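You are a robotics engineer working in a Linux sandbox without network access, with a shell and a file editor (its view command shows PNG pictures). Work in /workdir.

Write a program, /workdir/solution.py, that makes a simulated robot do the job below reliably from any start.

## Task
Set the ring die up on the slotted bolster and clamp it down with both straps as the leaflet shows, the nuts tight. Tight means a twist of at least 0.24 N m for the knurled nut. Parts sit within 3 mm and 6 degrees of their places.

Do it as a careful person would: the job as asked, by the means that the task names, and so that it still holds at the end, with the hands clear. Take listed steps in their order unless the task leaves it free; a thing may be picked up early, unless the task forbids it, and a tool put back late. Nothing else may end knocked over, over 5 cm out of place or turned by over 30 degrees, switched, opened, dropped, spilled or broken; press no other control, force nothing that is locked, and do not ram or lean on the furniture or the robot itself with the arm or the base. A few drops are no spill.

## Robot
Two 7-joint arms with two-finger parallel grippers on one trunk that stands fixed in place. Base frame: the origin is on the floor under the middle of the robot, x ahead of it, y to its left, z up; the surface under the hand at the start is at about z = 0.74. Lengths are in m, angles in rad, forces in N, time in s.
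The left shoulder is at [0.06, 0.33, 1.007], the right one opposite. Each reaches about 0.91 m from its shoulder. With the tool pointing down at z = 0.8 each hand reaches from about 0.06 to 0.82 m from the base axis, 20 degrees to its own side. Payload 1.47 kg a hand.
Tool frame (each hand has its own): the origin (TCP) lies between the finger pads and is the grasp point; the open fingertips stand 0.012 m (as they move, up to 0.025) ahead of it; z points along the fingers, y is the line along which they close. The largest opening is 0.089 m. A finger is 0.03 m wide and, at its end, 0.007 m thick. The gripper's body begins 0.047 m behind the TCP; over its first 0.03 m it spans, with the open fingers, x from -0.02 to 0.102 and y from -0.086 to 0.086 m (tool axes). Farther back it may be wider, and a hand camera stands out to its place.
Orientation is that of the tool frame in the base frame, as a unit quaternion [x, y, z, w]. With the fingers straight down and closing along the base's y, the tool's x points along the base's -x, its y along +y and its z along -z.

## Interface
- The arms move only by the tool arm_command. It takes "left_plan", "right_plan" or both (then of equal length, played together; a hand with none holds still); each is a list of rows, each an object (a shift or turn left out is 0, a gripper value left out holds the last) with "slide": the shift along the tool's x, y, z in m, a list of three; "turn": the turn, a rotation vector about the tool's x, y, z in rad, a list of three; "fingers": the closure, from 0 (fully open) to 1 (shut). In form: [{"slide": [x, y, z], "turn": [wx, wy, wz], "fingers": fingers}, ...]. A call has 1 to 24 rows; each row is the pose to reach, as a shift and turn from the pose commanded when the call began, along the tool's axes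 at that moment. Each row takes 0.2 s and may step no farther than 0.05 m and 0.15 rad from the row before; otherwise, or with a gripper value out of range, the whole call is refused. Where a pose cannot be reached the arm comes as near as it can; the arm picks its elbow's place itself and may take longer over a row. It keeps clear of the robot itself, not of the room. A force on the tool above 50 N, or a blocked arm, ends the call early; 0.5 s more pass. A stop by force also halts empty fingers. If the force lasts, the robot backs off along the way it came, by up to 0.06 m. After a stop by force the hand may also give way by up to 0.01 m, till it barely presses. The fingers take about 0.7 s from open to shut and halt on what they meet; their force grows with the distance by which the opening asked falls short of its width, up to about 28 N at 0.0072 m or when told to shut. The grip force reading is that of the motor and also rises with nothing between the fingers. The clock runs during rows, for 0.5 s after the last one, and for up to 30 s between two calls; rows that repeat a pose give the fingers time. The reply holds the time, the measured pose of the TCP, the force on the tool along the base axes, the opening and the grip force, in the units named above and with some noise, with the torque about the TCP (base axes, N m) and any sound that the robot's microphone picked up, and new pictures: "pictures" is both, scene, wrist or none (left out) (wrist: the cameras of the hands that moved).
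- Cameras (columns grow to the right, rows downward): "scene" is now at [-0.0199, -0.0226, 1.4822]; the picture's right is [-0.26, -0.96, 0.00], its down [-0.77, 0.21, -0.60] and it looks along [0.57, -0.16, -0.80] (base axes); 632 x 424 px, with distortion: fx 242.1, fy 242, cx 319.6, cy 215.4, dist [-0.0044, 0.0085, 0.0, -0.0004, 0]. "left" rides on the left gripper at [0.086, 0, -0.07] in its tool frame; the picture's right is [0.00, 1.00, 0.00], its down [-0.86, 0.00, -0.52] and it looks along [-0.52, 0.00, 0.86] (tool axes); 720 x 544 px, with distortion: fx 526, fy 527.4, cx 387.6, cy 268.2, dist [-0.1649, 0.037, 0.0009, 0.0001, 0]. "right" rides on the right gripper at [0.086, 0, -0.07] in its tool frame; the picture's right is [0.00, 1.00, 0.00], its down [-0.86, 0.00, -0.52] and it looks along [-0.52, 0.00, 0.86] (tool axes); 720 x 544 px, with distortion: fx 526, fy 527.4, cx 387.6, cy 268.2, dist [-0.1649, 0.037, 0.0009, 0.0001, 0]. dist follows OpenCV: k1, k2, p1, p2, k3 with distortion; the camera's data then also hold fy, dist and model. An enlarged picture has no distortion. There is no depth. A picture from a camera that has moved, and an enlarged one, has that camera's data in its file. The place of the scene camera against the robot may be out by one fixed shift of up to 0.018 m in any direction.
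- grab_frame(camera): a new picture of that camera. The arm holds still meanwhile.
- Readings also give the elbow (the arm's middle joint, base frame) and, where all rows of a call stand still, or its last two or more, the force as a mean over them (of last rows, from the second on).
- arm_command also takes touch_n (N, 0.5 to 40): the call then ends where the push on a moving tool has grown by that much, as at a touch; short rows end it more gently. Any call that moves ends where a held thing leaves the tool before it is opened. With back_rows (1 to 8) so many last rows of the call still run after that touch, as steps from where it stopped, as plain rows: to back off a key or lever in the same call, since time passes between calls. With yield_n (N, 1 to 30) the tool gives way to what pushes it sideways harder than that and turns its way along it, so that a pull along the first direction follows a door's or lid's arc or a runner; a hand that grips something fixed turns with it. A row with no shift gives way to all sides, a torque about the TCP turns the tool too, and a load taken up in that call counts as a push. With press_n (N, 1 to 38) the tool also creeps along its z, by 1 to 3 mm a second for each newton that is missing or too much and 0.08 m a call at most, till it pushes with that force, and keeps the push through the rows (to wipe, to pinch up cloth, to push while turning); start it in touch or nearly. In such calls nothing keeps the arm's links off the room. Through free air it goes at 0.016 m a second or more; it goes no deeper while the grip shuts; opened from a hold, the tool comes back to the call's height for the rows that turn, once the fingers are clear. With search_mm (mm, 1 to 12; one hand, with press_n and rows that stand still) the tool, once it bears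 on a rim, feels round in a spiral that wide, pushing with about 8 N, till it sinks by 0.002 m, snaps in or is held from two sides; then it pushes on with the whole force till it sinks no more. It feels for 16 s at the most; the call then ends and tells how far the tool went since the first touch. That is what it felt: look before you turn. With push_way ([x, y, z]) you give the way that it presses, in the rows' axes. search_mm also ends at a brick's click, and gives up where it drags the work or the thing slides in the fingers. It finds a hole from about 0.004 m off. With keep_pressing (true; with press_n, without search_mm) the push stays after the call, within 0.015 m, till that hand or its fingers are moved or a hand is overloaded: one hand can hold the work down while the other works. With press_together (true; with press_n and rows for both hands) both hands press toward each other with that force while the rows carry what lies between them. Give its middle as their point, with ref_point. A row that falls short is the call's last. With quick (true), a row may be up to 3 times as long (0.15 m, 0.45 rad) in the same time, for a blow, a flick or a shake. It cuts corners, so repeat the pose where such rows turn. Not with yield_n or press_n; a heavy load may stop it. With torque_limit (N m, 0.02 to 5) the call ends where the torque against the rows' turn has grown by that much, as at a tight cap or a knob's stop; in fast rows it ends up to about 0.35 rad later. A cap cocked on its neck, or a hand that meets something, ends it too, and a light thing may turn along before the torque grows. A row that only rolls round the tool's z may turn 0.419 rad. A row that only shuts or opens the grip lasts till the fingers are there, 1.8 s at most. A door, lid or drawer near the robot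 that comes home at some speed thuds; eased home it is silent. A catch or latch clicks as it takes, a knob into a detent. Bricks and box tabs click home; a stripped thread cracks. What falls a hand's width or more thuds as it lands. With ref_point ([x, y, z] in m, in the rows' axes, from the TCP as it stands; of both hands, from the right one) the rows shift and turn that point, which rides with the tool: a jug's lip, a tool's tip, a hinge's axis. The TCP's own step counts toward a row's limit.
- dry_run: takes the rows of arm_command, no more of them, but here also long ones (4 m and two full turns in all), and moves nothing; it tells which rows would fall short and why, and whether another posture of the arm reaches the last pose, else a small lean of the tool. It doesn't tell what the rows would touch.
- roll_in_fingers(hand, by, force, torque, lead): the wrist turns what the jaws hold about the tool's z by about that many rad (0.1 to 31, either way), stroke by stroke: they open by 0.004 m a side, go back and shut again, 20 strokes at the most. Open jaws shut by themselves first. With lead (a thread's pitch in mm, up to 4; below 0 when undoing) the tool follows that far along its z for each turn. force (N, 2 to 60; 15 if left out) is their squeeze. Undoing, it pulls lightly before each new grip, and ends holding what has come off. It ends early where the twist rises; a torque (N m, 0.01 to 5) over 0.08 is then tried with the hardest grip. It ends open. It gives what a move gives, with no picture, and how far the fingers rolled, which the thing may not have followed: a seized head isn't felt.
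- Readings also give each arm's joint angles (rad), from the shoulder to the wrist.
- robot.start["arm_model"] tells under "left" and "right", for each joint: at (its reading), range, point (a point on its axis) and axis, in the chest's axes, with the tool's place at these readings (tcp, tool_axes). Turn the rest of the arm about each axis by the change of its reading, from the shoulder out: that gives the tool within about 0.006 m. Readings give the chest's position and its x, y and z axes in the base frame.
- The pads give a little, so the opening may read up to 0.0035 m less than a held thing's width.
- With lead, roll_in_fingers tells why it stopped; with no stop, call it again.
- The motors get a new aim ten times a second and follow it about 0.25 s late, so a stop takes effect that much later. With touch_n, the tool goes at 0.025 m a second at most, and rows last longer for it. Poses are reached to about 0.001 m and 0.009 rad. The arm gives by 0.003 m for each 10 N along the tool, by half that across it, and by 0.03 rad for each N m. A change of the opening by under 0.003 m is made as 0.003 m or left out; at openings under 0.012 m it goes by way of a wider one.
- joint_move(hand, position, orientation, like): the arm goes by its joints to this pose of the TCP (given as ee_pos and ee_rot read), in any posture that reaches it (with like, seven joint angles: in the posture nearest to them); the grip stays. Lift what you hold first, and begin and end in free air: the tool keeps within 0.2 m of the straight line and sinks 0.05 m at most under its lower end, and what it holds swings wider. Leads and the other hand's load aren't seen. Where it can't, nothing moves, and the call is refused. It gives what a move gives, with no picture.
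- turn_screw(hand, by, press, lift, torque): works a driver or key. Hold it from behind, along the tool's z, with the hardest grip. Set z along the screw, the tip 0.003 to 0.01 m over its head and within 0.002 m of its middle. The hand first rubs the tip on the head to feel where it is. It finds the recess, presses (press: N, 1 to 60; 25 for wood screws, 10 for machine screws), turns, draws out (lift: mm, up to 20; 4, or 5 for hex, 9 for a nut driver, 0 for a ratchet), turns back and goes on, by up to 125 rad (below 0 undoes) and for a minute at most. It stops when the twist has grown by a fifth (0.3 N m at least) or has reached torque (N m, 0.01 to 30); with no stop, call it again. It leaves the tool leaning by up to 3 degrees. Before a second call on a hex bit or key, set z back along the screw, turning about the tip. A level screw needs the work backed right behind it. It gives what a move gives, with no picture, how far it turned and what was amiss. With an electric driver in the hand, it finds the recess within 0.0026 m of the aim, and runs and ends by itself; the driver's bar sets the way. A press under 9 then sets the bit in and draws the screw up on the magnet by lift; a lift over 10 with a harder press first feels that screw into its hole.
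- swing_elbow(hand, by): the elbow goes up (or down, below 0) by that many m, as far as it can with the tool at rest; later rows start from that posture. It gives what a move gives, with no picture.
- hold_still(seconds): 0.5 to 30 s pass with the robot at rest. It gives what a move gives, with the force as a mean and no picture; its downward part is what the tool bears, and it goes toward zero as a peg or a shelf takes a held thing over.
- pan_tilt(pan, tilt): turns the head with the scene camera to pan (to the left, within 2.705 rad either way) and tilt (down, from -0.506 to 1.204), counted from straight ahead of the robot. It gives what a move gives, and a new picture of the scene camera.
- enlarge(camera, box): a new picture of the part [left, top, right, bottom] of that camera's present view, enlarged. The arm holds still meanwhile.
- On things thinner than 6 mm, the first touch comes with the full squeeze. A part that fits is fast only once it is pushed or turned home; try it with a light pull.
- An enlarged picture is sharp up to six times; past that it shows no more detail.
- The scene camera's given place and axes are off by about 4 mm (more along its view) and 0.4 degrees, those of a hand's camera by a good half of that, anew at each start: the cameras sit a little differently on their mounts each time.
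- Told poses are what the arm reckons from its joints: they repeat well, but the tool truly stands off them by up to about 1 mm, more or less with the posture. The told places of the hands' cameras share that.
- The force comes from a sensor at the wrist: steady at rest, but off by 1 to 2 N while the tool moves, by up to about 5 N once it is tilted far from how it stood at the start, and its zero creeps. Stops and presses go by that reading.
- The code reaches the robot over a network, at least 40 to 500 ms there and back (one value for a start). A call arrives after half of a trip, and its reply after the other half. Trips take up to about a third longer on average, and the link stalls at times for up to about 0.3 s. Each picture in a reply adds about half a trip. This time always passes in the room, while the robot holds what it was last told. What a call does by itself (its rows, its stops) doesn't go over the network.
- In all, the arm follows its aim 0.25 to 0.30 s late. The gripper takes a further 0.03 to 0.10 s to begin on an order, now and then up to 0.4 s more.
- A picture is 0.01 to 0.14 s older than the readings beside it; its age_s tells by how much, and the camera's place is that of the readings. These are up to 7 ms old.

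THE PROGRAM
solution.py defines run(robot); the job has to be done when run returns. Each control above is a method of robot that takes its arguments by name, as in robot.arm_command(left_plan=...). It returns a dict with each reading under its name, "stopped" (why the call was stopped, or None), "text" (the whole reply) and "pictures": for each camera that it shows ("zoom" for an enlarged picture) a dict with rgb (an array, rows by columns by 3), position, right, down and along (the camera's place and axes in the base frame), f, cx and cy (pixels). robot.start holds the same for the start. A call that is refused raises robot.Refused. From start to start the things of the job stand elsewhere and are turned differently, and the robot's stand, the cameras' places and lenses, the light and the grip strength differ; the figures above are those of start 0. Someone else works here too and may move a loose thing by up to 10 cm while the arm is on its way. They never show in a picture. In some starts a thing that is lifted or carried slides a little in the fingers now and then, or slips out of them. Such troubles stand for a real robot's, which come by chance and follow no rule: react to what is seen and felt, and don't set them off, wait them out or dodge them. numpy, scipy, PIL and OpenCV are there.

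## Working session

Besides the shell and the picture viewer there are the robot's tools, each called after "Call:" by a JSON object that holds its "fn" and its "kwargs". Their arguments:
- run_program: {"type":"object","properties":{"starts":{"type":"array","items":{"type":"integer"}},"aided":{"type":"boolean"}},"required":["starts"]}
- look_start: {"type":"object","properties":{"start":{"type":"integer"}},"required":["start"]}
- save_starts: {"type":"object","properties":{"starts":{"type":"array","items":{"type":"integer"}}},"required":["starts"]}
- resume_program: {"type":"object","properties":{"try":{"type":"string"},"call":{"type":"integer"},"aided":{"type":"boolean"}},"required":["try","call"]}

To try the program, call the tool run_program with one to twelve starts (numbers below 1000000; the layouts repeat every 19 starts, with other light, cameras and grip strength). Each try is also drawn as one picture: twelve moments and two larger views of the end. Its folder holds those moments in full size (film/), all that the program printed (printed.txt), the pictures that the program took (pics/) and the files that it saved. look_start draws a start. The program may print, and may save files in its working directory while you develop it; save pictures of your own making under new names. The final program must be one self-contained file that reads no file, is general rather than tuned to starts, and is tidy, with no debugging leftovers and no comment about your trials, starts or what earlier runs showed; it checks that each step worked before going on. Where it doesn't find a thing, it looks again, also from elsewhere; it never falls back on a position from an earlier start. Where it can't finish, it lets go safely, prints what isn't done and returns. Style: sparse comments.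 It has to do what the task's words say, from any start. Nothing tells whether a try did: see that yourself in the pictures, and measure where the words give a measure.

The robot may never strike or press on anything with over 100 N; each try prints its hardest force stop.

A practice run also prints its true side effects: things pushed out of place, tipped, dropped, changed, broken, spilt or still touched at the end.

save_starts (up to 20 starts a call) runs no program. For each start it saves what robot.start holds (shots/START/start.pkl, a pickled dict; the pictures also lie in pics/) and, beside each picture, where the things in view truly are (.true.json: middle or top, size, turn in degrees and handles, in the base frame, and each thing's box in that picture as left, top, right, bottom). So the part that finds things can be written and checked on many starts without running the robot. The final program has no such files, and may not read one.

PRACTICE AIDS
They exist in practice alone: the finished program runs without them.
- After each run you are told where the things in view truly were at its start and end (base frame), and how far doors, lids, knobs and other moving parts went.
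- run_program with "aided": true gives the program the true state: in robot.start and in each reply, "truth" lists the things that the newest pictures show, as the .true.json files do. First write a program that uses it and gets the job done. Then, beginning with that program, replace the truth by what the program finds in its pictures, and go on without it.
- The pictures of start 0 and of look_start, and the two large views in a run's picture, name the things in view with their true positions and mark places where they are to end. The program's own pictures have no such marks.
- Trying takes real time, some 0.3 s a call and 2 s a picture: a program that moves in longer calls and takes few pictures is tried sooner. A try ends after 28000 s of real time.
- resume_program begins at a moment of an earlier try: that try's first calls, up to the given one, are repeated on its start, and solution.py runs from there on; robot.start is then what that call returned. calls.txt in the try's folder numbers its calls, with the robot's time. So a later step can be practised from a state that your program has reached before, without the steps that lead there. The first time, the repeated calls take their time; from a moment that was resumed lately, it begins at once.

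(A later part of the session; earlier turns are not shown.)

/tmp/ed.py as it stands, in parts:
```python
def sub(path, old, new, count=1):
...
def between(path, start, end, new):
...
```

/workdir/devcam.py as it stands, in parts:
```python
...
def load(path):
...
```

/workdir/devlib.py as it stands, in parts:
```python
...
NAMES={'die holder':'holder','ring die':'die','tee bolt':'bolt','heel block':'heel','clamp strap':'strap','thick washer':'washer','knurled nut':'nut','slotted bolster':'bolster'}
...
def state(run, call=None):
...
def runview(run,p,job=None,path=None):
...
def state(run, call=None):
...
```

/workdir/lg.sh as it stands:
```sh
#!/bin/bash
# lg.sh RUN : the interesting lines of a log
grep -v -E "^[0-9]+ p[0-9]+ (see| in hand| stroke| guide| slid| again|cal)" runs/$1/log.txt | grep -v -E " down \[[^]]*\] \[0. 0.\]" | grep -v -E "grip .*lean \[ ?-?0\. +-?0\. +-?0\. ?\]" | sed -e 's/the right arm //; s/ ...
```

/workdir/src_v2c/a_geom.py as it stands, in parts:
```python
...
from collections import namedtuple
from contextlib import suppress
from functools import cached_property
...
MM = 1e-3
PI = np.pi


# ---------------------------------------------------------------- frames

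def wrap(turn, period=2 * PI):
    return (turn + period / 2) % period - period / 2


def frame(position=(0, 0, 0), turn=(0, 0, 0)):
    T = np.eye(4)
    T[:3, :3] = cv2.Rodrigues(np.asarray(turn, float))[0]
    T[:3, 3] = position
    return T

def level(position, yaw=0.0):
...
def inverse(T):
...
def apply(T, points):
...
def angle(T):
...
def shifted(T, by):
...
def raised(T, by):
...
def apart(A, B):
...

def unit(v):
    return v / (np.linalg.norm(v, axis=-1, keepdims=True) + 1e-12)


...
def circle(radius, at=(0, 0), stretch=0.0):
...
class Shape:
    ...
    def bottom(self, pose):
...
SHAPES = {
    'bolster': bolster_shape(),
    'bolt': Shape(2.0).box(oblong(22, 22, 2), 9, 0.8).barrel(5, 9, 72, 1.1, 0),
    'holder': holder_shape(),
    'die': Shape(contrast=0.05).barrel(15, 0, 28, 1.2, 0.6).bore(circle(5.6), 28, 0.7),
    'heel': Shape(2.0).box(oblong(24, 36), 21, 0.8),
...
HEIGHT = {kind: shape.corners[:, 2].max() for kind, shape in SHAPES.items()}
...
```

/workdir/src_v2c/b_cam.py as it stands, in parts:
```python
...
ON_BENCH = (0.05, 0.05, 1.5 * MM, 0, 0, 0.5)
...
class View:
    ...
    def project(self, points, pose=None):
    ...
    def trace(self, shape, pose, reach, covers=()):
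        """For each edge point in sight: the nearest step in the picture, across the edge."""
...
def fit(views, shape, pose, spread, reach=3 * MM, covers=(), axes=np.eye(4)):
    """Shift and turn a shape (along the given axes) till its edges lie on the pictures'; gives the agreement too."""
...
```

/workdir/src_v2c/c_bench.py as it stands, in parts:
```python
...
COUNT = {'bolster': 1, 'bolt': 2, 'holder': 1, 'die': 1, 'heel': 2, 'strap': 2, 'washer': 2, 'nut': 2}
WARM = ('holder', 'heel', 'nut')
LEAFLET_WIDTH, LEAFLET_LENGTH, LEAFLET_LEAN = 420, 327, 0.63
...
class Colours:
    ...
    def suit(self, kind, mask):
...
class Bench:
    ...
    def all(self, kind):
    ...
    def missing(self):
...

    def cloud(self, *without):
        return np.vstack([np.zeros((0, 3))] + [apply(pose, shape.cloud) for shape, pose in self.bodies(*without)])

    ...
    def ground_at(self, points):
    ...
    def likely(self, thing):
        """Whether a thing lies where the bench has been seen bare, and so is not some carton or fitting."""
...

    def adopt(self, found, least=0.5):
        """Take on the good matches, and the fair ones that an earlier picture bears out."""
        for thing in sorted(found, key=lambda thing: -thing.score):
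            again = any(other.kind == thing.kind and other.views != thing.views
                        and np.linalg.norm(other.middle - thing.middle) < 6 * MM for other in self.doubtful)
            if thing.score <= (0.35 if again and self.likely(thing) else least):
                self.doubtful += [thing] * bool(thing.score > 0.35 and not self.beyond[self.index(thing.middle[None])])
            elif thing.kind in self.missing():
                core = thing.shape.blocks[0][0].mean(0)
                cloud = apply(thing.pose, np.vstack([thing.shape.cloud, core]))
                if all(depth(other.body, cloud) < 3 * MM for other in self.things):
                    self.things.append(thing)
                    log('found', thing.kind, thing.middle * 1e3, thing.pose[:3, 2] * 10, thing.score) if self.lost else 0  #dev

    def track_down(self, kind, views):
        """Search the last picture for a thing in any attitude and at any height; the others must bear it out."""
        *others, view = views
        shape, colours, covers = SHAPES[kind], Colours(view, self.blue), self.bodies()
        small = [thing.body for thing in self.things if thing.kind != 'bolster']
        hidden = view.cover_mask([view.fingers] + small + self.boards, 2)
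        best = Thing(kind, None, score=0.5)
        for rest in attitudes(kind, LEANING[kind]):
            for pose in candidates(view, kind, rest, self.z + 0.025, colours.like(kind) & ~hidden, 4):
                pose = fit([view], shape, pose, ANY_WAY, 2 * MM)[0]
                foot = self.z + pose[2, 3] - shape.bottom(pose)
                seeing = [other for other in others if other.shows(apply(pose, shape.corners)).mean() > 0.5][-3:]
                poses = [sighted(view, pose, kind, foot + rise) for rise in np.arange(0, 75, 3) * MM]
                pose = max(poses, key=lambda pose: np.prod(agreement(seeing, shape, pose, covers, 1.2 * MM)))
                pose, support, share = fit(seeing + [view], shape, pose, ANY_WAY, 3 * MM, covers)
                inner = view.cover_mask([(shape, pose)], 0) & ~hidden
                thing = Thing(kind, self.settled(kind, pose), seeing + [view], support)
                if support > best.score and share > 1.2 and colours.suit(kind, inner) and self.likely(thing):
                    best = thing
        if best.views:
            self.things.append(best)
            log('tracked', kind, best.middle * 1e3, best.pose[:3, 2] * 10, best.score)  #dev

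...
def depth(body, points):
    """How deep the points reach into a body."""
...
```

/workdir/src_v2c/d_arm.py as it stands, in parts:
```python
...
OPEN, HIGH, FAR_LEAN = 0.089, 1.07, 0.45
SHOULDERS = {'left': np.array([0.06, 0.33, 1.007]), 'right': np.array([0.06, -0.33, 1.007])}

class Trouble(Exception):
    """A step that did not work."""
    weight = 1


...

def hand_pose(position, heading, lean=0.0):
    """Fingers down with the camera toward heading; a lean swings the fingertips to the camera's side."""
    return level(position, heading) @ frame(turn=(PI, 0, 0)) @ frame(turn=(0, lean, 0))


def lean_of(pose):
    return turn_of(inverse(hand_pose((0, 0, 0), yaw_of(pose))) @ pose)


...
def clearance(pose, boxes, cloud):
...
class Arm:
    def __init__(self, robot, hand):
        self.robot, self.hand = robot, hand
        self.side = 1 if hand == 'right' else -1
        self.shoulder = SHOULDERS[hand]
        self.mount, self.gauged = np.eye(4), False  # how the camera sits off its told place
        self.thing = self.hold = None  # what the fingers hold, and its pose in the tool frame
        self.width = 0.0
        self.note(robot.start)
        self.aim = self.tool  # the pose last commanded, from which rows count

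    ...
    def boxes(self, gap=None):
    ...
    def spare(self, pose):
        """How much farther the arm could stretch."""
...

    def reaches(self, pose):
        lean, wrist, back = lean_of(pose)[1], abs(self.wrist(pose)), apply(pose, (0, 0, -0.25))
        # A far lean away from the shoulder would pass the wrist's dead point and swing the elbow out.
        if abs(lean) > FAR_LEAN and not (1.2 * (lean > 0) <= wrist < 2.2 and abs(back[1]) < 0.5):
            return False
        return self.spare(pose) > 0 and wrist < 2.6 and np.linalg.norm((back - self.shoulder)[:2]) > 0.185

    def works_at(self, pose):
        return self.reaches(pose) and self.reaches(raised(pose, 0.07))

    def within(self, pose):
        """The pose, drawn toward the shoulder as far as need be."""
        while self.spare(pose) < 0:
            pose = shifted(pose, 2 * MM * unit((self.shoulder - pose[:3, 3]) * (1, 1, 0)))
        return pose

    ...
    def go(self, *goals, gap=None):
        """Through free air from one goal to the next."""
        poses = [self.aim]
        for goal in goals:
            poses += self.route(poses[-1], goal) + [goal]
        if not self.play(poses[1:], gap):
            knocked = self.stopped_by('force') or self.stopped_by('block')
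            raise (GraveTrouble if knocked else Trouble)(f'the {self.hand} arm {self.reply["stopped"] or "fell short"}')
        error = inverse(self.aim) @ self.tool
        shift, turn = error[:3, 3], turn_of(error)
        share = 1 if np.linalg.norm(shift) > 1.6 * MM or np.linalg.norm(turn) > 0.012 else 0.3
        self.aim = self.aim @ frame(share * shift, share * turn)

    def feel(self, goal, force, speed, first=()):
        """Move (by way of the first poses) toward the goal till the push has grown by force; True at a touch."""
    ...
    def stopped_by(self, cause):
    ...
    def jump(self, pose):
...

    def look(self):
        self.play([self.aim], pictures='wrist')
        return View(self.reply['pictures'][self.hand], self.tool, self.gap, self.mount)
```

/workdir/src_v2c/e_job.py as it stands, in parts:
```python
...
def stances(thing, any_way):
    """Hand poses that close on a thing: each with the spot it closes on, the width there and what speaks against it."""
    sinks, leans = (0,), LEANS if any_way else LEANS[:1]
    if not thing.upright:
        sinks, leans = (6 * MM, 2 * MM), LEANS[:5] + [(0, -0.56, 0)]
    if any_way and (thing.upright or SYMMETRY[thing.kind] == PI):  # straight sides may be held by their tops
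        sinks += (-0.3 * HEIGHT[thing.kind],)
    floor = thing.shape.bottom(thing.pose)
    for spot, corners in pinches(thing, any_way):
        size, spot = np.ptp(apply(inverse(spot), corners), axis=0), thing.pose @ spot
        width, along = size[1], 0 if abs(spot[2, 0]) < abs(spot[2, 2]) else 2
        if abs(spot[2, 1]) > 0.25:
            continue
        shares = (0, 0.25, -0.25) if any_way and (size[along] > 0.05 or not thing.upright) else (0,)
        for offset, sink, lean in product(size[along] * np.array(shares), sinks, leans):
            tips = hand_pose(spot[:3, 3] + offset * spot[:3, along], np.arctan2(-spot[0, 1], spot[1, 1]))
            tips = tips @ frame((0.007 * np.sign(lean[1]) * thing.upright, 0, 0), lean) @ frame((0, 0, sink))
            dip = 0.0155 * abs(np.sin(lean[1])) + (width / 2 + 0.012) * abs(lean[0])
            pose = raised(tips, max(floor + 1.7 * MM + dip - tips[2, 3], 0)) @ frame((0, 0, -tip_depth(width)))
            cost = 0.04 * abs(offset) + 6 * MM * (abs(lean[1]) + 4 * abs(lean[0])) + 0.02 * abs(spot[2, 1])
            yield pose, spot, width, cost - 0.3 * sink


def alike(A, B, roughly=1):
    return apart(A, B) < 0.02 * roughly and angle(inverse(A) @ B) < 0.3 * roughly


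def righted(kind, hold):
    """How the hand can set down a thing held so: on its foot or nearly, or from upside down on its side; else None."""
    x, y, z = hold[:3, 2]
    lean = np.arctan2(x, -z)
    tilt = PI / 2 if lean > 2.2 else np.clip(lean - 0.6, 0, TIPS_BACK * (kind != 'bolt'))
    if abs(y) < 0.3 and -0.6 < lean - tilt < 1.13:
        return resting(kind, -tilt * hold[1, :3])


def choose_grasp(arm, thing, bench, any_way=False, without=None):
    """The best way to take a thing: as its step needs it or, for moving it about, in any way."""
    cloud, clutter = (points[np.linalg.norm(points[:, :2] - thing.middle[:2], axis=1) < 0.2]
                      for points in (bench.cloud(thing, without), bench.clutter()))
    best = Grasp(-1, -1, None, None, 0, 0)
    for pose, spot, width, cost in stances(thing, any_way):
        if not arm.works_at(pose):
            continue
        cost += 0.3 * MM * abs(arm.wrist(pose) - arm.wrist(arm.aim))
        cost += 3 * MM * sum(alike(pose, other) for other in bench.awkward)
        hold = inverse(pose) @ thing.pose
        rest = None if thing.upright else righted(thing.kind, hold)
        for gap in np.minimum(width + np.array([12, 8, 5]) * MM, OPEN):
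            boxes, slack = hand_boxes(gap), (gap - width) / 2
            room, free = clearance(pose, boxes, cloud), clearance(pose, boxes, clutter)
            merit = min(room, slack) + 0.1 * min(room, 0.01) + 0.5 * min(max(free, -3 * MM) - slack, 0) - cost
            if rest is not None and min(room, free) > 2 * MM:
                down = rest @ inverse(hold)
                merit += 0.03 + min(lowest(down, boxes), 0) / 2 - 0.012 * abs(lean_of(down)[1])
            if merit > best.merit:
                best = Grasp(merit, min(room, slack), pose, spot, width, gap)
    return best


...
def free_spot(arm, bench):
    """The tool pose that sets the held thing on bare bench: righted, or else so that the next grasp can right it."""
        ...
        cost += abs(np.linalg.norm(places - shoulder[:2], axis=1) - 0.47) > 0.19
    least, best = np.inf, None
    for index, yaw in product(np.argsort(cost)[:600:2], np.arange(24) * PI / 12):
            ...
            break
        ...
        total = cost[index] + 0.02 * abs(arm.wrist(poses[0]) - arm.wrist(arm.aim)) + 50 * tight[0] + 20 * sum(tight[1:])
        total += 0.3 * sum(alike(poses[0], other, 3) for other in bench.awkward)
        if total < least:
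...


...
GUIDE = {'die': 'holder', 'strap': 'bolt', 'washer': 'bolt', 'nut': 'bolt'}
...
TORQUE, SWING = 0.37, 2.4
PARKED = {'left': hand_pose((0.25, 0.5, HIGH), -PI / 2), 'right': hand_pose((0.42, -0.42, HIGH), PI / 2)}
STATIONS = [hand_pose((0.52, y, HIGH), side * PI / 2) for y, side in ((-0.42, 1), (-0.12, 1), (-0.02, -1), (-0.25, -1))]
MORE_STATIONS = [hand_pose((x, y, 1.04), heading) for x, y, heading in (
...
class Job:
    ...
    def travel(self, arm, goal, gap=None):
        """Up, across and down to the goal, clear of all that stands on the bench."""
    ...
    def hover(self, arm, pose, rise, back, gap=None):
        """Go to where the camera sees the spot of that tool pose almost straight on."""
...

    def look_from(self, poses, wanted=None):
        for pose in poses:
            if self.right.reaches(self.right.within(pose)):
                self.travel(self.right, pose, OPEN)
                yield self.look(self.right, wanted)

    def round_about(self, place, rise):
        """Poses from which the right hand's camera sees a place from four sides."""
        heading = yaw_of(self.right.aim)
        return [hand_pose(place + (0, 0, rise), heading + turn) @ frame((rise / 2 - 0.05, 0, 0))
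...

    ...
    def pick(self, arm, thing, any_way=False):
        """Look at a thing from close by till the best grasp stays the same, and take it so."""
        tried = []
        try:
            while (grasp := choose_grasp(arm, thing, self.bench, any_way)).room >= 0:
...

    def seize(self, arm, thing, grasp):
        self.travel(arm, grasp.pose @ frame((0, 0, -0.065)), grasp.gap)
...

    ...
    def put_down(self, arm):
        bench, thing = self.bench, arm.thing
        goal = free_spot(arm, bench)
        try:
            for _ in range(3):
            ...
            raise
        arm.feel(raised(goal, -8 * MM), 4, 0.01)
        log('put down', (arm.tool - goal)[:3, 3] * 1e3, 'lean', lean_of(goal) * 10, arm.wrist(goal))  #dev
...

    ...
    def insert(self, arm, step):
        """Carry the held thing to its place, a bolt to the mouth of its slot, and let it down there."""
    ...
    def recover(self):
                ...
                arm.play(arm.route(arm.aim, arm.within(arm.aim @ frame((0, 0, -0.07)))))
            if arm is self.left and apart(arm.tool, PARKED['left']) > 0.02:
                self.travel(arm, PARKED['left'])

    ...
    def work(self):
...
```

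```bash
cd /workdir && cat devlib.py; cat /tmp/ed.py; cat /tmp/reg.py; cat /tmp/flip.py; nproc; free -g
```

```text
import glob, json, os, sys, re
import numpy as np, cv2
def source():
    return ''.join(open(f).read() for f in sorted(glob.glob('/workdir/src/*.py')))
exec(compile(source(),'sol','exec'))
NAMES={'die holder':'holder','ring die':'die','tee bolt':'bolt','heel block':'heel','clamp strap':'strap','thick washer':'washer','knurled nut':'nut','slotted bolster':'bolster'}
def loadpic(path):
    d=json.load(open(path[:-4]+'.json'))
    d['rgb']=cv2.cvtColor(cv2.imread(path),cv2.COLOR_BGR2RGB)
    return d
a_=np.arcsin(0.5173)
CAM=np.eye(4); CAM[:3,:3]=np.array([[0,1,0],[-np.cos(a_),0,-np.sin(a_)],[-np.sin(a_),0,np.cos(a_)]]).T; CAM[:3,3]=(0.0858,0,-0.0707)
def loadview(path,gap=0.089,mount=np.eye(4)):
    d=loadpic(path)
    T=frame(d['position']); T[:3,:3]=np.array([d['right'],d['down'],d['along']]).T
    v=View(d,T@inverse(CAM),gap,mount); v.rgb=d['rgb']; return v
def rundir(s):
    return [d for d in sorted(glob.glob(f'/workdir/runs/00[567]_start{s}'))][0]
def survey(s):
    d=rundir(s)
    views=[loadview(f) for f in sorted(glob.glob(d+'/pics/*_right.png'))[1:]]
    truth=json.load(open(d+'/truth.json'))
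    parts=[]
    for t in truth:
        if t['name'] in NAMES:
            parts.append((NAMES[t['name']],level((*t['centre'][:2],0.74),np.radians(t['yaw']))))
    return views,parts,truth
def draw(im,view,shape,pose,col=(0,255,0),k=1,covers=()):
    P,_=shape.seen_from(apply(inverse(pose),view.eye)); W=apply(pose,P)
    for u in view.project(W[view.shows(W,covers)]):
        cv2.circle(im,tuple(((u+0.5)*k*8-4).astype(int)),6,col,-1,cv2.LINE_AA,3)
    return im
class _Fake: start=None
def state(run, call=None):
    fs=sorted(glob.glob(f'/workdir/runs/{run}/state_*.pkl'),key=lambda f:int(re.findall(r'(\d+)\.pkl',f)[0]))
    if call is not None: fs=[f for f in fs if int(re.findall(r'(\d+)\.pkl',f)[0])<=call]
    return _load(fs[-1],_Fake)[0]
def picfiles(run):
    return [f for f in sorted(glob.glob(f'/workdir/runs/{run}/pics/*.png'), key=lambda f: int(os.path.basename(f).split('_')[0])) if not os.path.basename(f).startswith('000')]
def traceline(run,p):
    for l in open(f'/workdir/runs/{run}/trace.txt'):
        if l.split()[1]==f'p{p}': return l
def runview(run,p,job=None,path=None):
    l=traceline(run,p)
    job=job or state(run,int(l.split()[0]))
    g=lambda k:np.array(re.findall(k+r'=\[([^\]]*)\]',l)[0].split(),float)
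    path=path or picfiles(run)[p-1]
    arm=job.left if path.endswith('left.png') else job.right
    gap=float(re.findall(r'gap=([\d.]+)',l)[0])*MM
    v=loadview(path,gap,arm.mount); v.tool[:3,3]=g('pos')*MM
    return v
_state = state
def state(run, call=None):
    job=_state(run,call); b=job.bench
    for sh,_ in b.boards: sh.contrast=0.1
    for t in b.things+b.lost:
        for v in t.views: v.fingers[0].contrast=0.1
    if not hasattr(b,'awkward'): b.awkward=[]
    if not hasattr(b,'once_bare'): b.once_bare=b.ground>0
    if not hasattr(b,'beyond'): b.beyond=b.ground>5
    return job
def sub(path, old, new, count=1):
    s=open(path).read()
    assert s.count(old)>=1 and (count!=1 or s.count(old)==1), (path, old, s.count(old))
    open(path,'w').write(s.replace(old,new))
def between(path, start, end, new):
    s=open(path).read(); a=s.index(start); b=s.index(end,a)
    open(path,'w').write(s[:a]+new+s[b:])
A,B,C,D,E=('/workdir/src/'+f for f in ('a_geom.py','b_cam.py','c_bench.py','d_arm.py','e_job.py'))
import sys; sys.path.insert(0,'/workdir')
from devlib import *
from multiprocessing import Pool
class R: start={'stopped':None,'right_ee_pos':[.5,0,1],'right_ee_rot':[0,1,0,0],'right_finger_gap':.089,'left_ee_pos':[.5,0,1],'left_ee_rot':[0,1,0,0],'left_finger_gap':.089}
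def one(s):
    views,parts,truth=survey(s)
    b=Bench(); b.take_in(views[:4] if len(sys.argv)<2 else views)
    err=[min([apart(t.pose,p) for k,p in parts if k==t.kind] or [9]) for t in b.things]
    arm=Arm(R,'right')
    rooms=[(t.kind,round(choose_grasp(arm,t,b).room*1e3,1),round(choose_grasp(arm,t,b,True).room*1e3,1)) for t in b.things if t.loose]
    return s,len(views),b.missing(),round(max(err)*1e3,1),[round(t.score,2) for t in b.all('bolt')],len(b.boards),[r for r in rooms if r[1]<=2]
with Pool(6) as p:
    for r in p.imap(one,range(19)): print(re.sub(r'np.float64\(([^)]*)\)',r'\1',str(r)))
import sys; sys.path.insert(0,'/workdir')
from devlib import *
from multiprocessing import Pool
def scores(b,v,kind,xy):
    found=[t for t in b.detect(v,Colours(v,b.blue),[kind],True) if np.linalg.norm(t.middle[:2]-xy)<0.012]
    g=lambda f:round(max([t.score for t in found if f(t.pose[2,2])] or [0]),2)
    return g(lambda z:z>0.9),g(lambda z:abs(z)<0.9),g(lambda z:z<-0.9)
def one(s):
    views,parts,truth=survey(s); out=[]
    b=Bench(); b.blue=np.median([Colours(v,None).blue for v in views])
    for v in views[:4]:
        for kind,pose in parts:
            if kind in ('nut','holder') and v.shows(apply(pose,SHAPES[kind].corners)).all():
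                out.append((kind,*scores(b,v,kind,pose[:2,3])))
    return out
with Pool(4) as p: R=sum(p.map(one,range(0,19,2)),[])
for kind in ('nut','holder'):
    S=np.array([r[1:] for r in R if r[0]==kind]); S=S[S.max(1)>0.5]
    print(kind,len(S),'mean',S.mean(0).round(2),'closest calls',S[np.argsort(S[:,0]-S[:,1:].max(1))[:5]].tolist())
run='026_start10'; job=state(run,366); b=Bench(); b.z=job.bench.z; b.blue=job.bench.blue
for p,xy in [(84,(0.508,0.035)),(89,(0.508,0.035)),(91,(0.504,0.039)),(92,(0.504,0.039)),(96,(0.607,-0.048)),(97,(0.607,-0.047)),(100,(.59,.038)),(101,(.59,.038)),(82,(.512,.083))]:
    print(p,np.array(scores(b,runview(run,p,job),'nut',xy)))
2
               total        used        free      shared  buff/cache   available
Mem:               3           0           3           0           0           3
Swap:              0           0           0
```

```bash
cd /workdir && ./lg.sh 028_start109 | tail -22; ./lg.sh 028_start111 | tail -16; cat runs/029_start109/printed.txt | head -40; cat solution.py | head -50
```

```text
78 p23 tracked bolt [542.8 -42.9 771.7] [ 6.9 6.9 -2.1] 0.54
78 p23 relay bolt right 2.69
87 p25 put down [ 0. 0.6 -1.2] lean [-0. -0. -0.] 0.13
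90 p26 relay bolt right 6.00
95 p27 grip bolt room 6.00 gap 9.50 lean [ 0. -5.6 -0. ] 0.12
100 p28 put down [ 0.7 -0.1 -0.4] lean [-0. 11.2 0. ] 1.94
102 p28 TROUBLE fell short
105 p28 TROUBLE fell short
108 p28 TROUBLE fell short
111 p28 TROUBLE fell short
114 p28 TROUBLE fell short
117 p28 TROUBLE fell short
120 p28 TROUBLE fell short
123 p28 TROUBLE fell short
128 p28 TROUBLE fell short
133 p28 TROUBLE fell short
138 p28 TROUBLE fell short
143 p28 TROUBLE fell short
148 p28 TROUBLE fell short
153 p28 TROUBLE fell short
158 p28 TROUBLE fell short
158 p28 real time 434.97 cpu 45.18
384 p105 lost washer [274.1 136.5 760.1]
384 p105 TROUBLE the washer is not where it was
389 p106 TROUBLE fell short
392 p106 TROUBLE fell short
395 p106 TROUBLE fell short
398 p106 TROUBLE fell short
401 p106 TROUBLE fell short
404 p106 TROUBLE fell short
409 p106 TROUBLE fell short
414 p106 TROUBLE fell short
419 p106 TROUBLE fell short
424 p106 TROUBLE fell short
429 p106 TROUBLE fell short
434 p106 TROUBLE fell short
439 p106 TROUBLE fell short
439 p106 real time 1603.86 cpu 126.70
[0.3615, 0.1491, 0.8277] [1.421, 1.293, -0.271, 0.684, -0.55, 1.963, 2.278] [0.1182, -0.04, 1.0381] [0.2507, 0.4997, 1.0702] [-0.0721, 0.2278, 1.254]
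time: 277.1
left_ee_pos: [0.2507, 0.4997, 1.0702]
left_ee_rot: [-0.706, 0.708, -0.001, 0.0]
left_force: [-0.2, 0.5, -0.2]
left_mean force: [-0.2, 0.48, -0.21]
left_moment: [-0.06, -0.03, 0.0]
left_finger_gap: 0.0888
left_finger_force: 0.0
left_joint angles: [-0.67, -0.77, -0.038, 2.382, -0.024, 1.52
up right hand would fall short: row 1 (row 1: the arm would meet the other arm; short by 0.04 m and 0.0 rad; no clear posture reaches the last pose from here; it does with the tool turned by [0.192, 0.017, 0.175] rad about the base axes)
fwd every row is in reach
right every row is in reach
back right hand would fall short: row 1 (row 1: the arm would meet the other arm; short by 0.04 m and 0.0 rad; no clear posture reaches the last pose from here; it does with the tool turned by [0.454, 0.262, 0.0] rad about the base axes)
roll every row is in reach
import numpy as np
from scipy.spatial.transform import Rotation as R
def run(robot):
    s = robot.start
    T = R.from_quat(s['right_ee_rot']).as_matrix()
    print(s['right_ee_pos'], s['right_joint angles'], s['right_elbow'], s['left_ee_pos'], s['left_elbow'])
    print(s['text'][:300])
    for name, d in dict(up=(0, 0, .04), fwd=(.04, 0, 0), right=(0, -.04, 0), back=(-.04, 0, 0)).items():
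        r = robot.dry_run(right_plan=[{'slide': (T.T @ d).tolist()}])
        print(name, r['text'][:260].replace('\n', ' '))
    r = robot.dry_run(right_plan=[{'turn': [0, 0, 0.14]}]); print('roll', r['text'][:260].replace('\n', ' '))
```

View /workdir/start0/pics/000_scene.png

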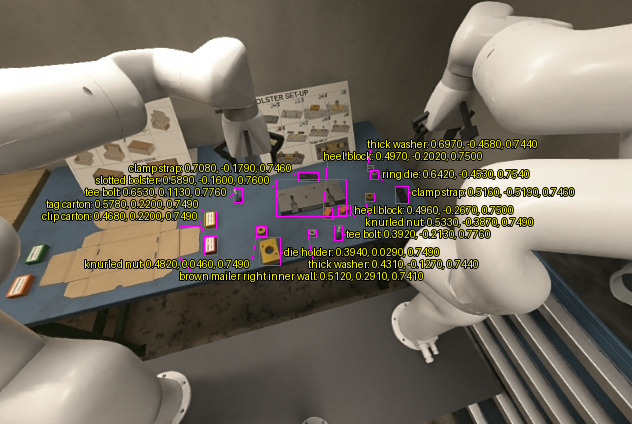

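```bash
cd /workdir && python3 - <<'E'
import pickle,glob,json,numpy as np
for s in range(19):
    try: d=pickle.load(open(f'shots/{s}/start.pkl','rb'))
    except Exception as e: print(s,e); continue
    t=json.load(open(glob.glob(f'shots/{s}/pics/*scene*.true.json')[0]))
    t=t if isinstance(t,list) else t.get('things',t)
    b=[x for x in t if 'bolster' in x['name']]
    print(s,np.round(d['left_ee_pos'],2),np.round(d['right_ee_pos'],2),np.round(b[0]['centre'],3) if b else None, b[0].get('yaw') if b else None,[ (x['name'],np.round(x.get('centre',[0]),2).tolist()) for x in t if 'leaflet' in x['name']])
E
```

```text
0 [0.51 0.01 1.03] [ 0.43 -0.47  1.07] [ 0.589 -0.16   0.76 ] -90.0 []
1 [ 0.46 -0.03  1.05] [ 0.33 -0.45  1.05] [ 0.539 -0.16   0.76 ] -90.0 [('leaflet', [0.82, -0.15, 0.87])]
2 [0.39 0.06 1.07] [ 0.4  -0.23  1.06] [ 0.589 -0.11   0.76 ] -90.0 []
3 [ 0.46 -0.06  1.01] [ 0.39 -0.44  1.05] [ 0.539 -0.21   0.76 ] -90.0 [('leaflet', [0.8, -0.23, 0.87])]
4 [0.46 0.   0.99] [ 0.5  -0.44  1.02] [ 0.539 -0.21   0.76 ] -90.0 []
5 [0.45 0.12 0.99] [ 0.39 -0.25  1.09] [ 0.589 -0.11   0.76 ] -90.0 []
6 [0.39 0.04 1.09] [ 0.44 -0.36  1.05] [ 0.589 -0.21   0.76 ] -90.0 []
7 [ 0.46 -0.07  0.99] [ 0.36 -0.46  1.  ] [ 0.439 -0.16   0.76 ] -90.0 [('leaflet', [0.7, -0.29, 0.87])]
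8 [0.46 0.02 1.08] [ 0.47 -0.42  1.09] [ 0.589 -0.16   0.76 ] -90.0 []
9 [0.44 0.13 1.04] [ 0.5  -0.41  0.98] [ 0.589 -0.11   0.76 ] -90.0 []
10 [0.51 0.08 1.08] [ 0.42 -0.28  1.05] [ 0.489 -0.11   0.76 ] -90.0 [('leaflet', [0.77, -0.15, 0.87])]
11 [0.38 0.09 1.07] [ 0.38 -0.27  1.09] [ 0.589 -0.11   0.76 ] -90.0 []
12 [0.49 0.02 1.05] [ 0.48 -0.43  1.04] [ 0.489 -0.11   0.76 ] -90.0 [('leaflet', [0.8, -0.15, 0.87])]
13 [ 0.39 -0.06  1.09] [ 0.38 -0.52  1.08] [ 0.489 -0.21   0.76 ] -90.0 []
14 [0.38 0.1  1.07] [ 0.44 -0.33  1.06] [ 0.539 -0.11   0.76 ] -90.0 []
15 [0.46 0.02 1.08] [ 0.44 -0.36  1.05] [ 0.489 -0.11   0.76 ] -90.0 [('leaflet', [0.79, -0.03, 0.87])]
16 [0.39 0.04 1.05] [ 0.46 -0.45  1.02] [ 0.489 -0.11   0.76 ] -90.0 []
17 [ 0.46 -0.02  1.02] [ 0.44 -0.41  1.04] [ 0.489 -0.11   0.76 ] -90.0 [('leaflet', [0.78, -0.02, 0.87])]
18 [0.39 0.06 1.09] [ 0.47 -0.31  1.03] [ 0.589 -0.11   0.76 ] -90.0 []
```

```bash
cd /workdir && python3 - <<'E'
exec(open('/tmp/ed.py').read())
sub(A,"from contextlib import suppress","from contextlib import contextmanager, suppress")
# reach
between(D,"    def reaches(self, pose):","    def within(self, pose):",'''    def reaches(self, pose):
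        lean, wrist, back = lean_of(pose)[1], abs(self.wrist(pose)), apply(pose, (0, 0, -0.25))
        # A far lean away from the shoulder would pass the wrist's dead point and swing the elbow out.
        if abs(lean) > FAR_LEAN and not (1.2 * (lean > 0) <= wrist < 2.2 and -0.5 < self.side * back[1] < 0.3):
            return False
        nearest = min(np.linalg.norm((back - shoulder)[:2]) for shoulder in SHOULDERS.values())
        return self.spare(pose) > 0 and wrist < 2.6 and nearest > 0.185

    def works_at(self, pose):
        return self.reaches(pose) and self.reaches(raised(pose, 0.07)) and self.reaches(pose @ frame((0, 0, -0.07)))

''')
sub(D,"""        self.width = 0.0
        self.note""","""        self.width, self.stuck = 0.0, False
        self.note""")
sub(D,"""            knocked = self.stopped_by('force') or self.stopped_by('block')
            raise""","""            knocked = self.stopped_by('force') or self.stopped_by('block')
            self.stuck = not self.reply['stopped']
            raise""")
sub(D,"""    def look(self):""","""    def get_clear(self, floor):
        \"\"\"From where a move fell short: up by whichever way the arm can go, and by the joints to its rest.\"\"\"
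        self.stuck = False
        for way in ((0, 0, 1), (0, -self.side, 1), (1, 0, 1), (-1, 0, 1)):
            if (rise := floor + 0.2 - self.tool[2, 3]) > 0.01:
                self.feel(shifted(self.aim, rise * np.array(way)), 10, 0.025)
        if self.tool[2, 3] > floor + 0.17:
            self.jump(PARKED[self.hand])

    def look(self):""")
sub(D,"""def lean_of(pose):""","""PARKED = {'left': hand_pose((0.33, 0.66, 1.12), 0), 'right': hand_pose((0.45, -0.48, 1.1), 0)}


def lean_of(pose):""")
sub(E,"""PARKED = {'left': hand_pose((0.25, 0.5, HIGH), -PI / 2), 'right': hand_pose((0.42, -0.42, HIGH), PI / 2)}
""","")
sub(E,"""            if arm is self.left and apart(arm.tool, PARKED['left']) > 0.02:""","""            if arm.stuck:
                arm.get_clear(self.bench.z)
            if arm is self.left and apart(arm.tool, PARKED['left']) > 0.02:""")
# awkward poses
sub(C,"""    def cloud(self, *without):""","""    @contextmanager
    def trying(self, pose):
        try:
            yield
        except Trouble:
            self.awkward.append(pose)
            raise

    def failures(self, pose, roughly=1):
        return sum(alike(pose, other, roughly) for other in self.awkward)

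    def cloud(self, *without):""")
between(E,"def alike(A, B, roughly=1):","def righted(kind, hold):","")
sub(A,"""def unit(v):""","""def alike(A, B, roughly=1):
    return apart(A, B) < 0.02 * roughly and angle(inverse(A) @ B) < 0.3 * roughly


def unit(v):""")
between(D,"class Trouble(Exception):","def hand_pose(position","")
sub(A,"""PI = np.pi

""",'''PI = np.pi


class Trouble(Exception):
    """A step that did not work."""
    weight = 1


class GraveTrouble(Trouble):
    """One that is not worth many more tries."""
    weight = 4

''')
sub(E,"cost += 3 * MM * sum(alike(pose, other) for other in bench.awkward)","cost += 3 * MM * bench.failures(pose)")
sub(E,"total += 0.3 * sum(alike(poses[0], other, 3) for other in bench.awkward)","total += 0.3 * bench.failures(poses[0], 3)")
between(E,"    def look_from(self, poses, wanted=None):","    def round_about(",'''    def look_from(self, poses, wanted=None):
        for pose in poses:
            if self.right.reaches(self.right.within(pose)) and pose.tolist() not in self.unreached:
                self.unreached.append(pose.tolist())
                self.travel(self.right, pose, OPEN)
                self.unreached.pop()
                yield self.look(self.right, wanted)

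''')
E
grep -n "awkward" src/*.py
```

```text
src/c_bench.py:134:        self.awkward = []  # hand poses that have failed
src/c_bench.py:157:            self.awkward.append(pose)
src/c_bench.py:161:        return sum(alike(pose, other, roughly) for other in self.awkward)
src/e_job.py:268:            self.bench.awkward += tried[-1:]
src/e_job.py:314:            bench.awkward.append(goal)
```

```bash
cd /workdir && python3 - <<'E'
exec(open('/tmp/ed.py').read())
sub(A,"return apart(A, B) < 0.02 * roughly and","return np.linalg.norm((A - B)[:3, 3]) < 0.02 * roughly and")
between(E,"    def look_from(self, poses, wanted=None):","    def round_about(",'''    def look_from(self, poses, wanted=None):
        for pose in poses:
            if self.right.reaches(self.right.within(pose)) and not self.bench.failures(pose):
                with self.bench.trying(pose):
                    self.travel(self.right, pose, OPEN)
                yield self.look(self.right, wanted)

''')
between(E,"        tried = []\n","    def seize(",'''        last = None
        for turn in range(4):
            grasp = choose_grasp(arm, thing, self.bench, any_way)
            if grasp.room < 0:
                raise Trouble(f'there is no room for the fingers at the {thing.kind}')
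            with self.bench.trying(grasp.pose):
                if turn == 3 or (turn and alike(grasp.pose, last)):
                    return self.seize(arm, thing, grasp)
                self.hover(arm, grasp.pose, 0.07, 0.035, grasp.gap)
            self.look(arm, thing)
            if thing not in self.bench.things:
                raise Trouble(f'the {thing.kind} is not where it was')
            last = grasp.pose

''')
between(E,"        goal = free_spot(arm, bench)\n        try:","        arm.feel(raised(goal, -8 * MM), 4, 0.01)",'''        for turn in range(4):
            goal = free_spot(arm, bench)
            with bench.trying(goal):
                self.hover(arm, goal, 0.07, 0.035)
                self.look(arm)
                bare = bench.ground_at(apply(goal @ arm.hold, thing.shape.corners)).min() > 0
                if turn == 3 or (bare and clearance(goal, arm.boxes(arm.gap + 0.01), bench.cloud(thing)) > 5 * MM):
                    self.travel(arm, raised(goal, 0.04))
                    break
''')
# offsets for all, and a bound for speed
sub(E,"shares = (0, 0.25, -0.25) if any_way and (size[along] > 0.05 or not thing.upright) else (0,)\n        for offset, sink, lean in product(size[along] * np.array(shares), sinks, leans):",
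 "for offset, sink, lean in product(size[along] * np.array([0, 0.25, -0.25] if any_way else [0]), sinks, leans):")
between(E,"    for pose, spot, width, cost in stances(thing, any_way):","        for gap in np.minimum(",'''    for pose, spot, width, cost in sorted(stances(thing, any_way), key=lambda stance: stance[3]):
        hold = inverse(pose) @ thing.pose
        rest = None if thing.upright else righted(thing.kind, hold)
        cost += 0.3 * MM * abs(arm.wrist(pose) - arm.wrist(arm.aim)) + 3 * MM * bench.failures(pose)
        if 7 * MM + 0.03 * (rest is not None) - cost < best.merit or not arm.works_at(pose):
            continue
''')
# overlap
sub(C,"""    def adopt(self, found, least=0.5):""",'''    def fits_in(self, thing):
        """Whether a thing can lie so without reaching into another, but for a bore or a slot."""
        cloud = apply(thing.pose, np.vstack([thing.shape.cloud, thing.shape.blocks[0][0].mean(0)]))
        return all(depth(other.body, cloud) < 4 * MM for other in self.things if (thing.kind, other.kind) not in NESTS)

    def adopt(self, found, least=0.5):''')
between(C,"            elif thing.kind in self.missing():","    def track_down(",'''            elif thing.kind in self.missing() and self.fits_in(thing):
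                self.things.append(thing)
                log('found', thing.kind, thing.middle * 1e3, thing.pose[:3, 2] * 10, thing.score) if self.lost else 0  #dev

''')
E
grep -n "GUIDE" src/*.py
```

```text
src/e_job.py:126:GUIDE = {'die': 'holder', 'strap': 'bolt', 'washer': 'bolt', 'nut': 'bolt'}
src/e_job.py:382:        for guide in [guide for guide in bench.all(GUIDE.get(step[0])) if apart(guide.pose, seat) < 0.01]:
```

```bash
cd /workdir && python3 - <<'E'
exec(open('/tmp/ed.py').read())
between(C,"    def fits_in(self, thing):","    def adopt(",'''    def overlaps(self, thing, but=None):
        cloud = apply(thing.pose, np.vstack([thing.shape.cloud, thing.shape.blocks[0][0].mean(0)]))
        return any(depth(other.body, cloud) > 4 * MM for other in self.things if other.kind != but)

''')
sub(C,"and self.fits_in(thing):","and not self.overlaps(thing):")
sub(C,"""                if support > best.score and share > 1.2 and colours.suit(kind, inner) and self.likely(thing):
""","""                if support > best.score and share > 1.2 and colours.suit(kind, inner) and self.likely(thing) \\
                        and not self.overlaps(thing, GUIDE.get(kind)):
""")
sub(E,"GUIDE = {'die': 'holder', 'strap': 'bolt', 'washer': 'bolt', 'nut': 'bolt'}\n","")
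sub(C,"WARM = (","GUIDE = {'bolt': 'bolster', 'die': 'holder', 'strap': 'bolt', 'washer': 'bolt', 'nut': 'bolt'}  # goes into or over\nWARM = (")
E
cat > /tmp/twin.py <<'E'
import sys; sys.path.insert(0,'/workdir')
from devlib import *
from multiprocessing import Pool
TW={'heel':PI/2,'nut':PI,'holder':PI}
def twin(kind,pose):
    mid=frame((0,0,HEIGHT[kind]/2)); sh=SHAPES[kind]
    T=pose@mid@frame(turn=(0,TW[kind],0))@inverse(mid)
    return raised(T,sh.bottom(pose)-sh.bottom(T))
def one(run):
    out=[]
    L=open(f'/workdir/runs/{run}/log.txt').read().splitlines()
    truth={}
    if os.path.exists(f'/workdir/runs/{run}/truth.txt'):
        for l in open(f'/workdir/runs/{run}/truth.txt'):
            p,t=json.loads(l); truth[p]=t
    job=None
    for l in L:
        w=l.split()
        if len(w)>3 and w[2]=='see' and w[3] in TW:
            p=int(w[1][1:]); kind=w[3]
            if p not in truth: continue
            job=job or state(run)
            try: v=runview(run,p,job)
            except Exception as e: continue
            c=[t for t in truth[p] if NAMES.get(t[0])==kind]
            if not c: continue
            t=min(c,key=lambda t:np.linalg.norm(np.array(t[1])[:2]-v.tool[:2,3]))
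            if t[1][2]>0.7535 or np.linalg.norm(np.array(t[1])[:2]-v.tool[:2,3])>0.1: continue
            tilt=t[3]
            pose=level((*t[1][:2],job.bench.z),np.radians(t[2]))
            if tilt>5 and abs(tilt-TW[kind]*180/PI)>5: continue
            res=[]
            for T in (pose,twin(kind,pose)):
                yaws=[0] if tilt<5 else np.arange(0,PI,PI/12) if kind!='nut' else [0]
                best=0
                for y in yaws:
                    m=apply(T,(0,0,HEIGHT[kind]/2)); T2=level(m,y)@frame(-m)@T
                    best=max(best,fit([v],SHAPES[kind],T2,ON_BENCH,4*MM)[1])
                res.append(round(float(best),2))
            out.append((kind,round(tilt),*res,run,p))
    return out
runs=[os.path.basename(d) for d in sorted(glob.glob('/workdir/runs/02[678]_*'))]
with Pool(2) as p: R=sum(p.map(one,runs),[])
for kind in TW:
    for up in (True,False):
        S=[r for r in R if r[0]==kind and (r[1]<5)==up]
        if not S: continue
        A_=np.array([r[2:4] for r in S]); m=(A_[:,0]-A_[:,1])*(1 if up else -1)
        print(kind,'upright' if up else 'turned',len(S),A_.mean(0).round(2),[S[i][2:] for i in np.argsort(m)[:6]])
E
export OMP_NUM_THREADS=1 OPENBLAS_NUM_THREADS=1; time python3 /tmp/twin.py
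```

```text
heel upright 53 [0.77 0.65] [(0.68, 0.71, '028_start107', 46), (0.65, 0.67, '028_start100', 51), (0.57, 0.58, '028_start111', 50), (0.64, 0.63, '026_start17', 78), (0.74, 0.72, '028_start102', 57), (0.72, 0.7, '026_start17', 68)]
heel turned 9 [0.71 0.74] [(0.96, 0.87, '028_start106', 103), (0.78, 0.71, '028_start111', 53), (0.76, 0.72, '028_start111', 54), (0.64, 0.65, '028_start106', 111), (0.65, 0.68, '027_start3', 65), (0.72, 0.78, '028_start106', 102)]
nut upright 83 [0.91 0.53] [(0.97, 0.69, '028_start107', 105), (0.89, 0.59, '027_start9', 72), (0.87, 0.57, '027_start9', 126), (0.9, 0.6, '027_start9', 129), (0.89, 0.58, '027_start9', 93), (0.89, 0.58, '027_start9', 108)]
nut turned 4 [0.7  0.92] [(0.8, 0.93, '026_start10', 92), (0.67, 0.91, '026_start10', 97), (0.67, 0.92, '026_start10', 89), (0.64, 0.9, '026_start10', 96)]
holder upright 36 [0.94 0.83] [(0.85, 0.79, '027_start13', 49), (0.95, 0.86, '026_start18', 34), (0.9, 0.81, '027_start9', 37), (0.94, 0.85, '028_start111', 21), (0.92, 0.83, '028_start100', 32), (0.91, 0.82, '028_start107', 31)]
real	0m6.184s
user	0m9.516s
sys	0m1.243s
```

```bash
cd /workdir && cat > /tmp/heel.py <<'E'
import sys; sys.path.insert(0,'/workdir')
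from devlib import *
ims=[]
for run,p in [('028_start107',46),('028_start100',51),('028_start111',50),('028_start106',103),('028_start111',53),('028_start102',57)]:
    job=state(run); v=runview(run,p,job)
    truth={}
    for l in open(f'/workdir/runs/{run}/truth.txt'):
        q,t=json.loads(l); truth[q]=t
    t=min([t for t in truth[p] if NAMES.get(t[0])=='heel'],key=lambda t:np.linalg.norm(np.array(t[1])[:2]-v.tool[:2,3]))
    print(run,p,t)
    pose=level((*t[1][:2],job.bench.z),np.radians(t[2]))
    T,s,_=fit([v],SHAPES['heel'],pose,ON_BENCH,4*MM)
    c=v.project(apply(T,(0,0,.01))).astype(int); k=2
    im=cv2.resize(v.rgb,None,fx=k,fy=k,interpolation=cv2.INTER_CUBIC)
    tr=v.trace(SHAPES['heel'],T,3.5)
    for u,w,o in zip(v.project(apply(T,tr.points)),tr.weight,tr.offset):
        g=min(1.5*w,1)*np.exp(-.5*(o/1.75)**2)
        cv2.circle(im,tuple(((u+.5)*k-.5).astype(int)),2,(0,255,0) if g>.6 else (0,0,255),-1)
    im=np.pad(im,((300,300),(300,300),(0,0)))
    ims.append(im[c[1]*k+300-200:c[1]*k+300+200,c[0]*k+300-200:c[0]*k+300+200])
cv2.imwrite('dbg/heel.png',cv2.cvtColor(np.vstack([np.hstack(ims[:3]),np.hstack(ims[3:])]),cv2.COLOR_RGB2BGR))
E
export OMP_NUM_THREADS=1 OPENBLAS_NUM_THREADS=1; python3 /tmp/heel.py; grep -h " grip " runs/028_*/log.txt | awk '{print $4, $8}' | sort | uniq -c | awk '{printf "%s:%s(%s) ",$2,$3,$1}'
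```

```text
028_start107 46 ['heel block', [0.392, 0.027, 0.75], -62.0, 0]
028_start100 51 ['heel block', [0.582, 0.054, 0.75], 83.0, 0]
028_start111 50 ['heel block', [0.575, -0.116, 0.75], -161.0, 0]
028_start106 103 ['heel block', [0.377, -0.19, 0.752], 105.0, 90]
028_start111 53 ['heel block', [0.586, 0.063, 0.752], -45.0, 90]
028_start102 57 ['heel block', [0.362, -0.416, 0.75], -82.0, 0]
bolt:21.50(2) bolt:22.00(2) bolt:72.40(1) bolt:9.50(28) bolt:9.60(5) bolt:9.70(5) die:28.70(1) die:29.20(3) die:29.50(1) die:29.60(4) die:30.00(7) heel:0.00(1) heel:21.30(1) heel:24.00(1) heel:35.90(3) heel:36.00(13) heel:36.10(6) holder:0.00(1) holder:55.90(4) holder:56.00(5) holder:56.20(1) nut:32.70(3) nut:33.10(2) nut:33.30(1) nut:33.50(4) nut:34.00(2) strap:29.90(5) strap:30.00(14) washer:24.00(1) washer:24.20(2) washer:24.80(1) washer:25.30(2) washer:25.50(2) washer:25.60(1) washer:25.80(2) washer:26.00(3) 
```

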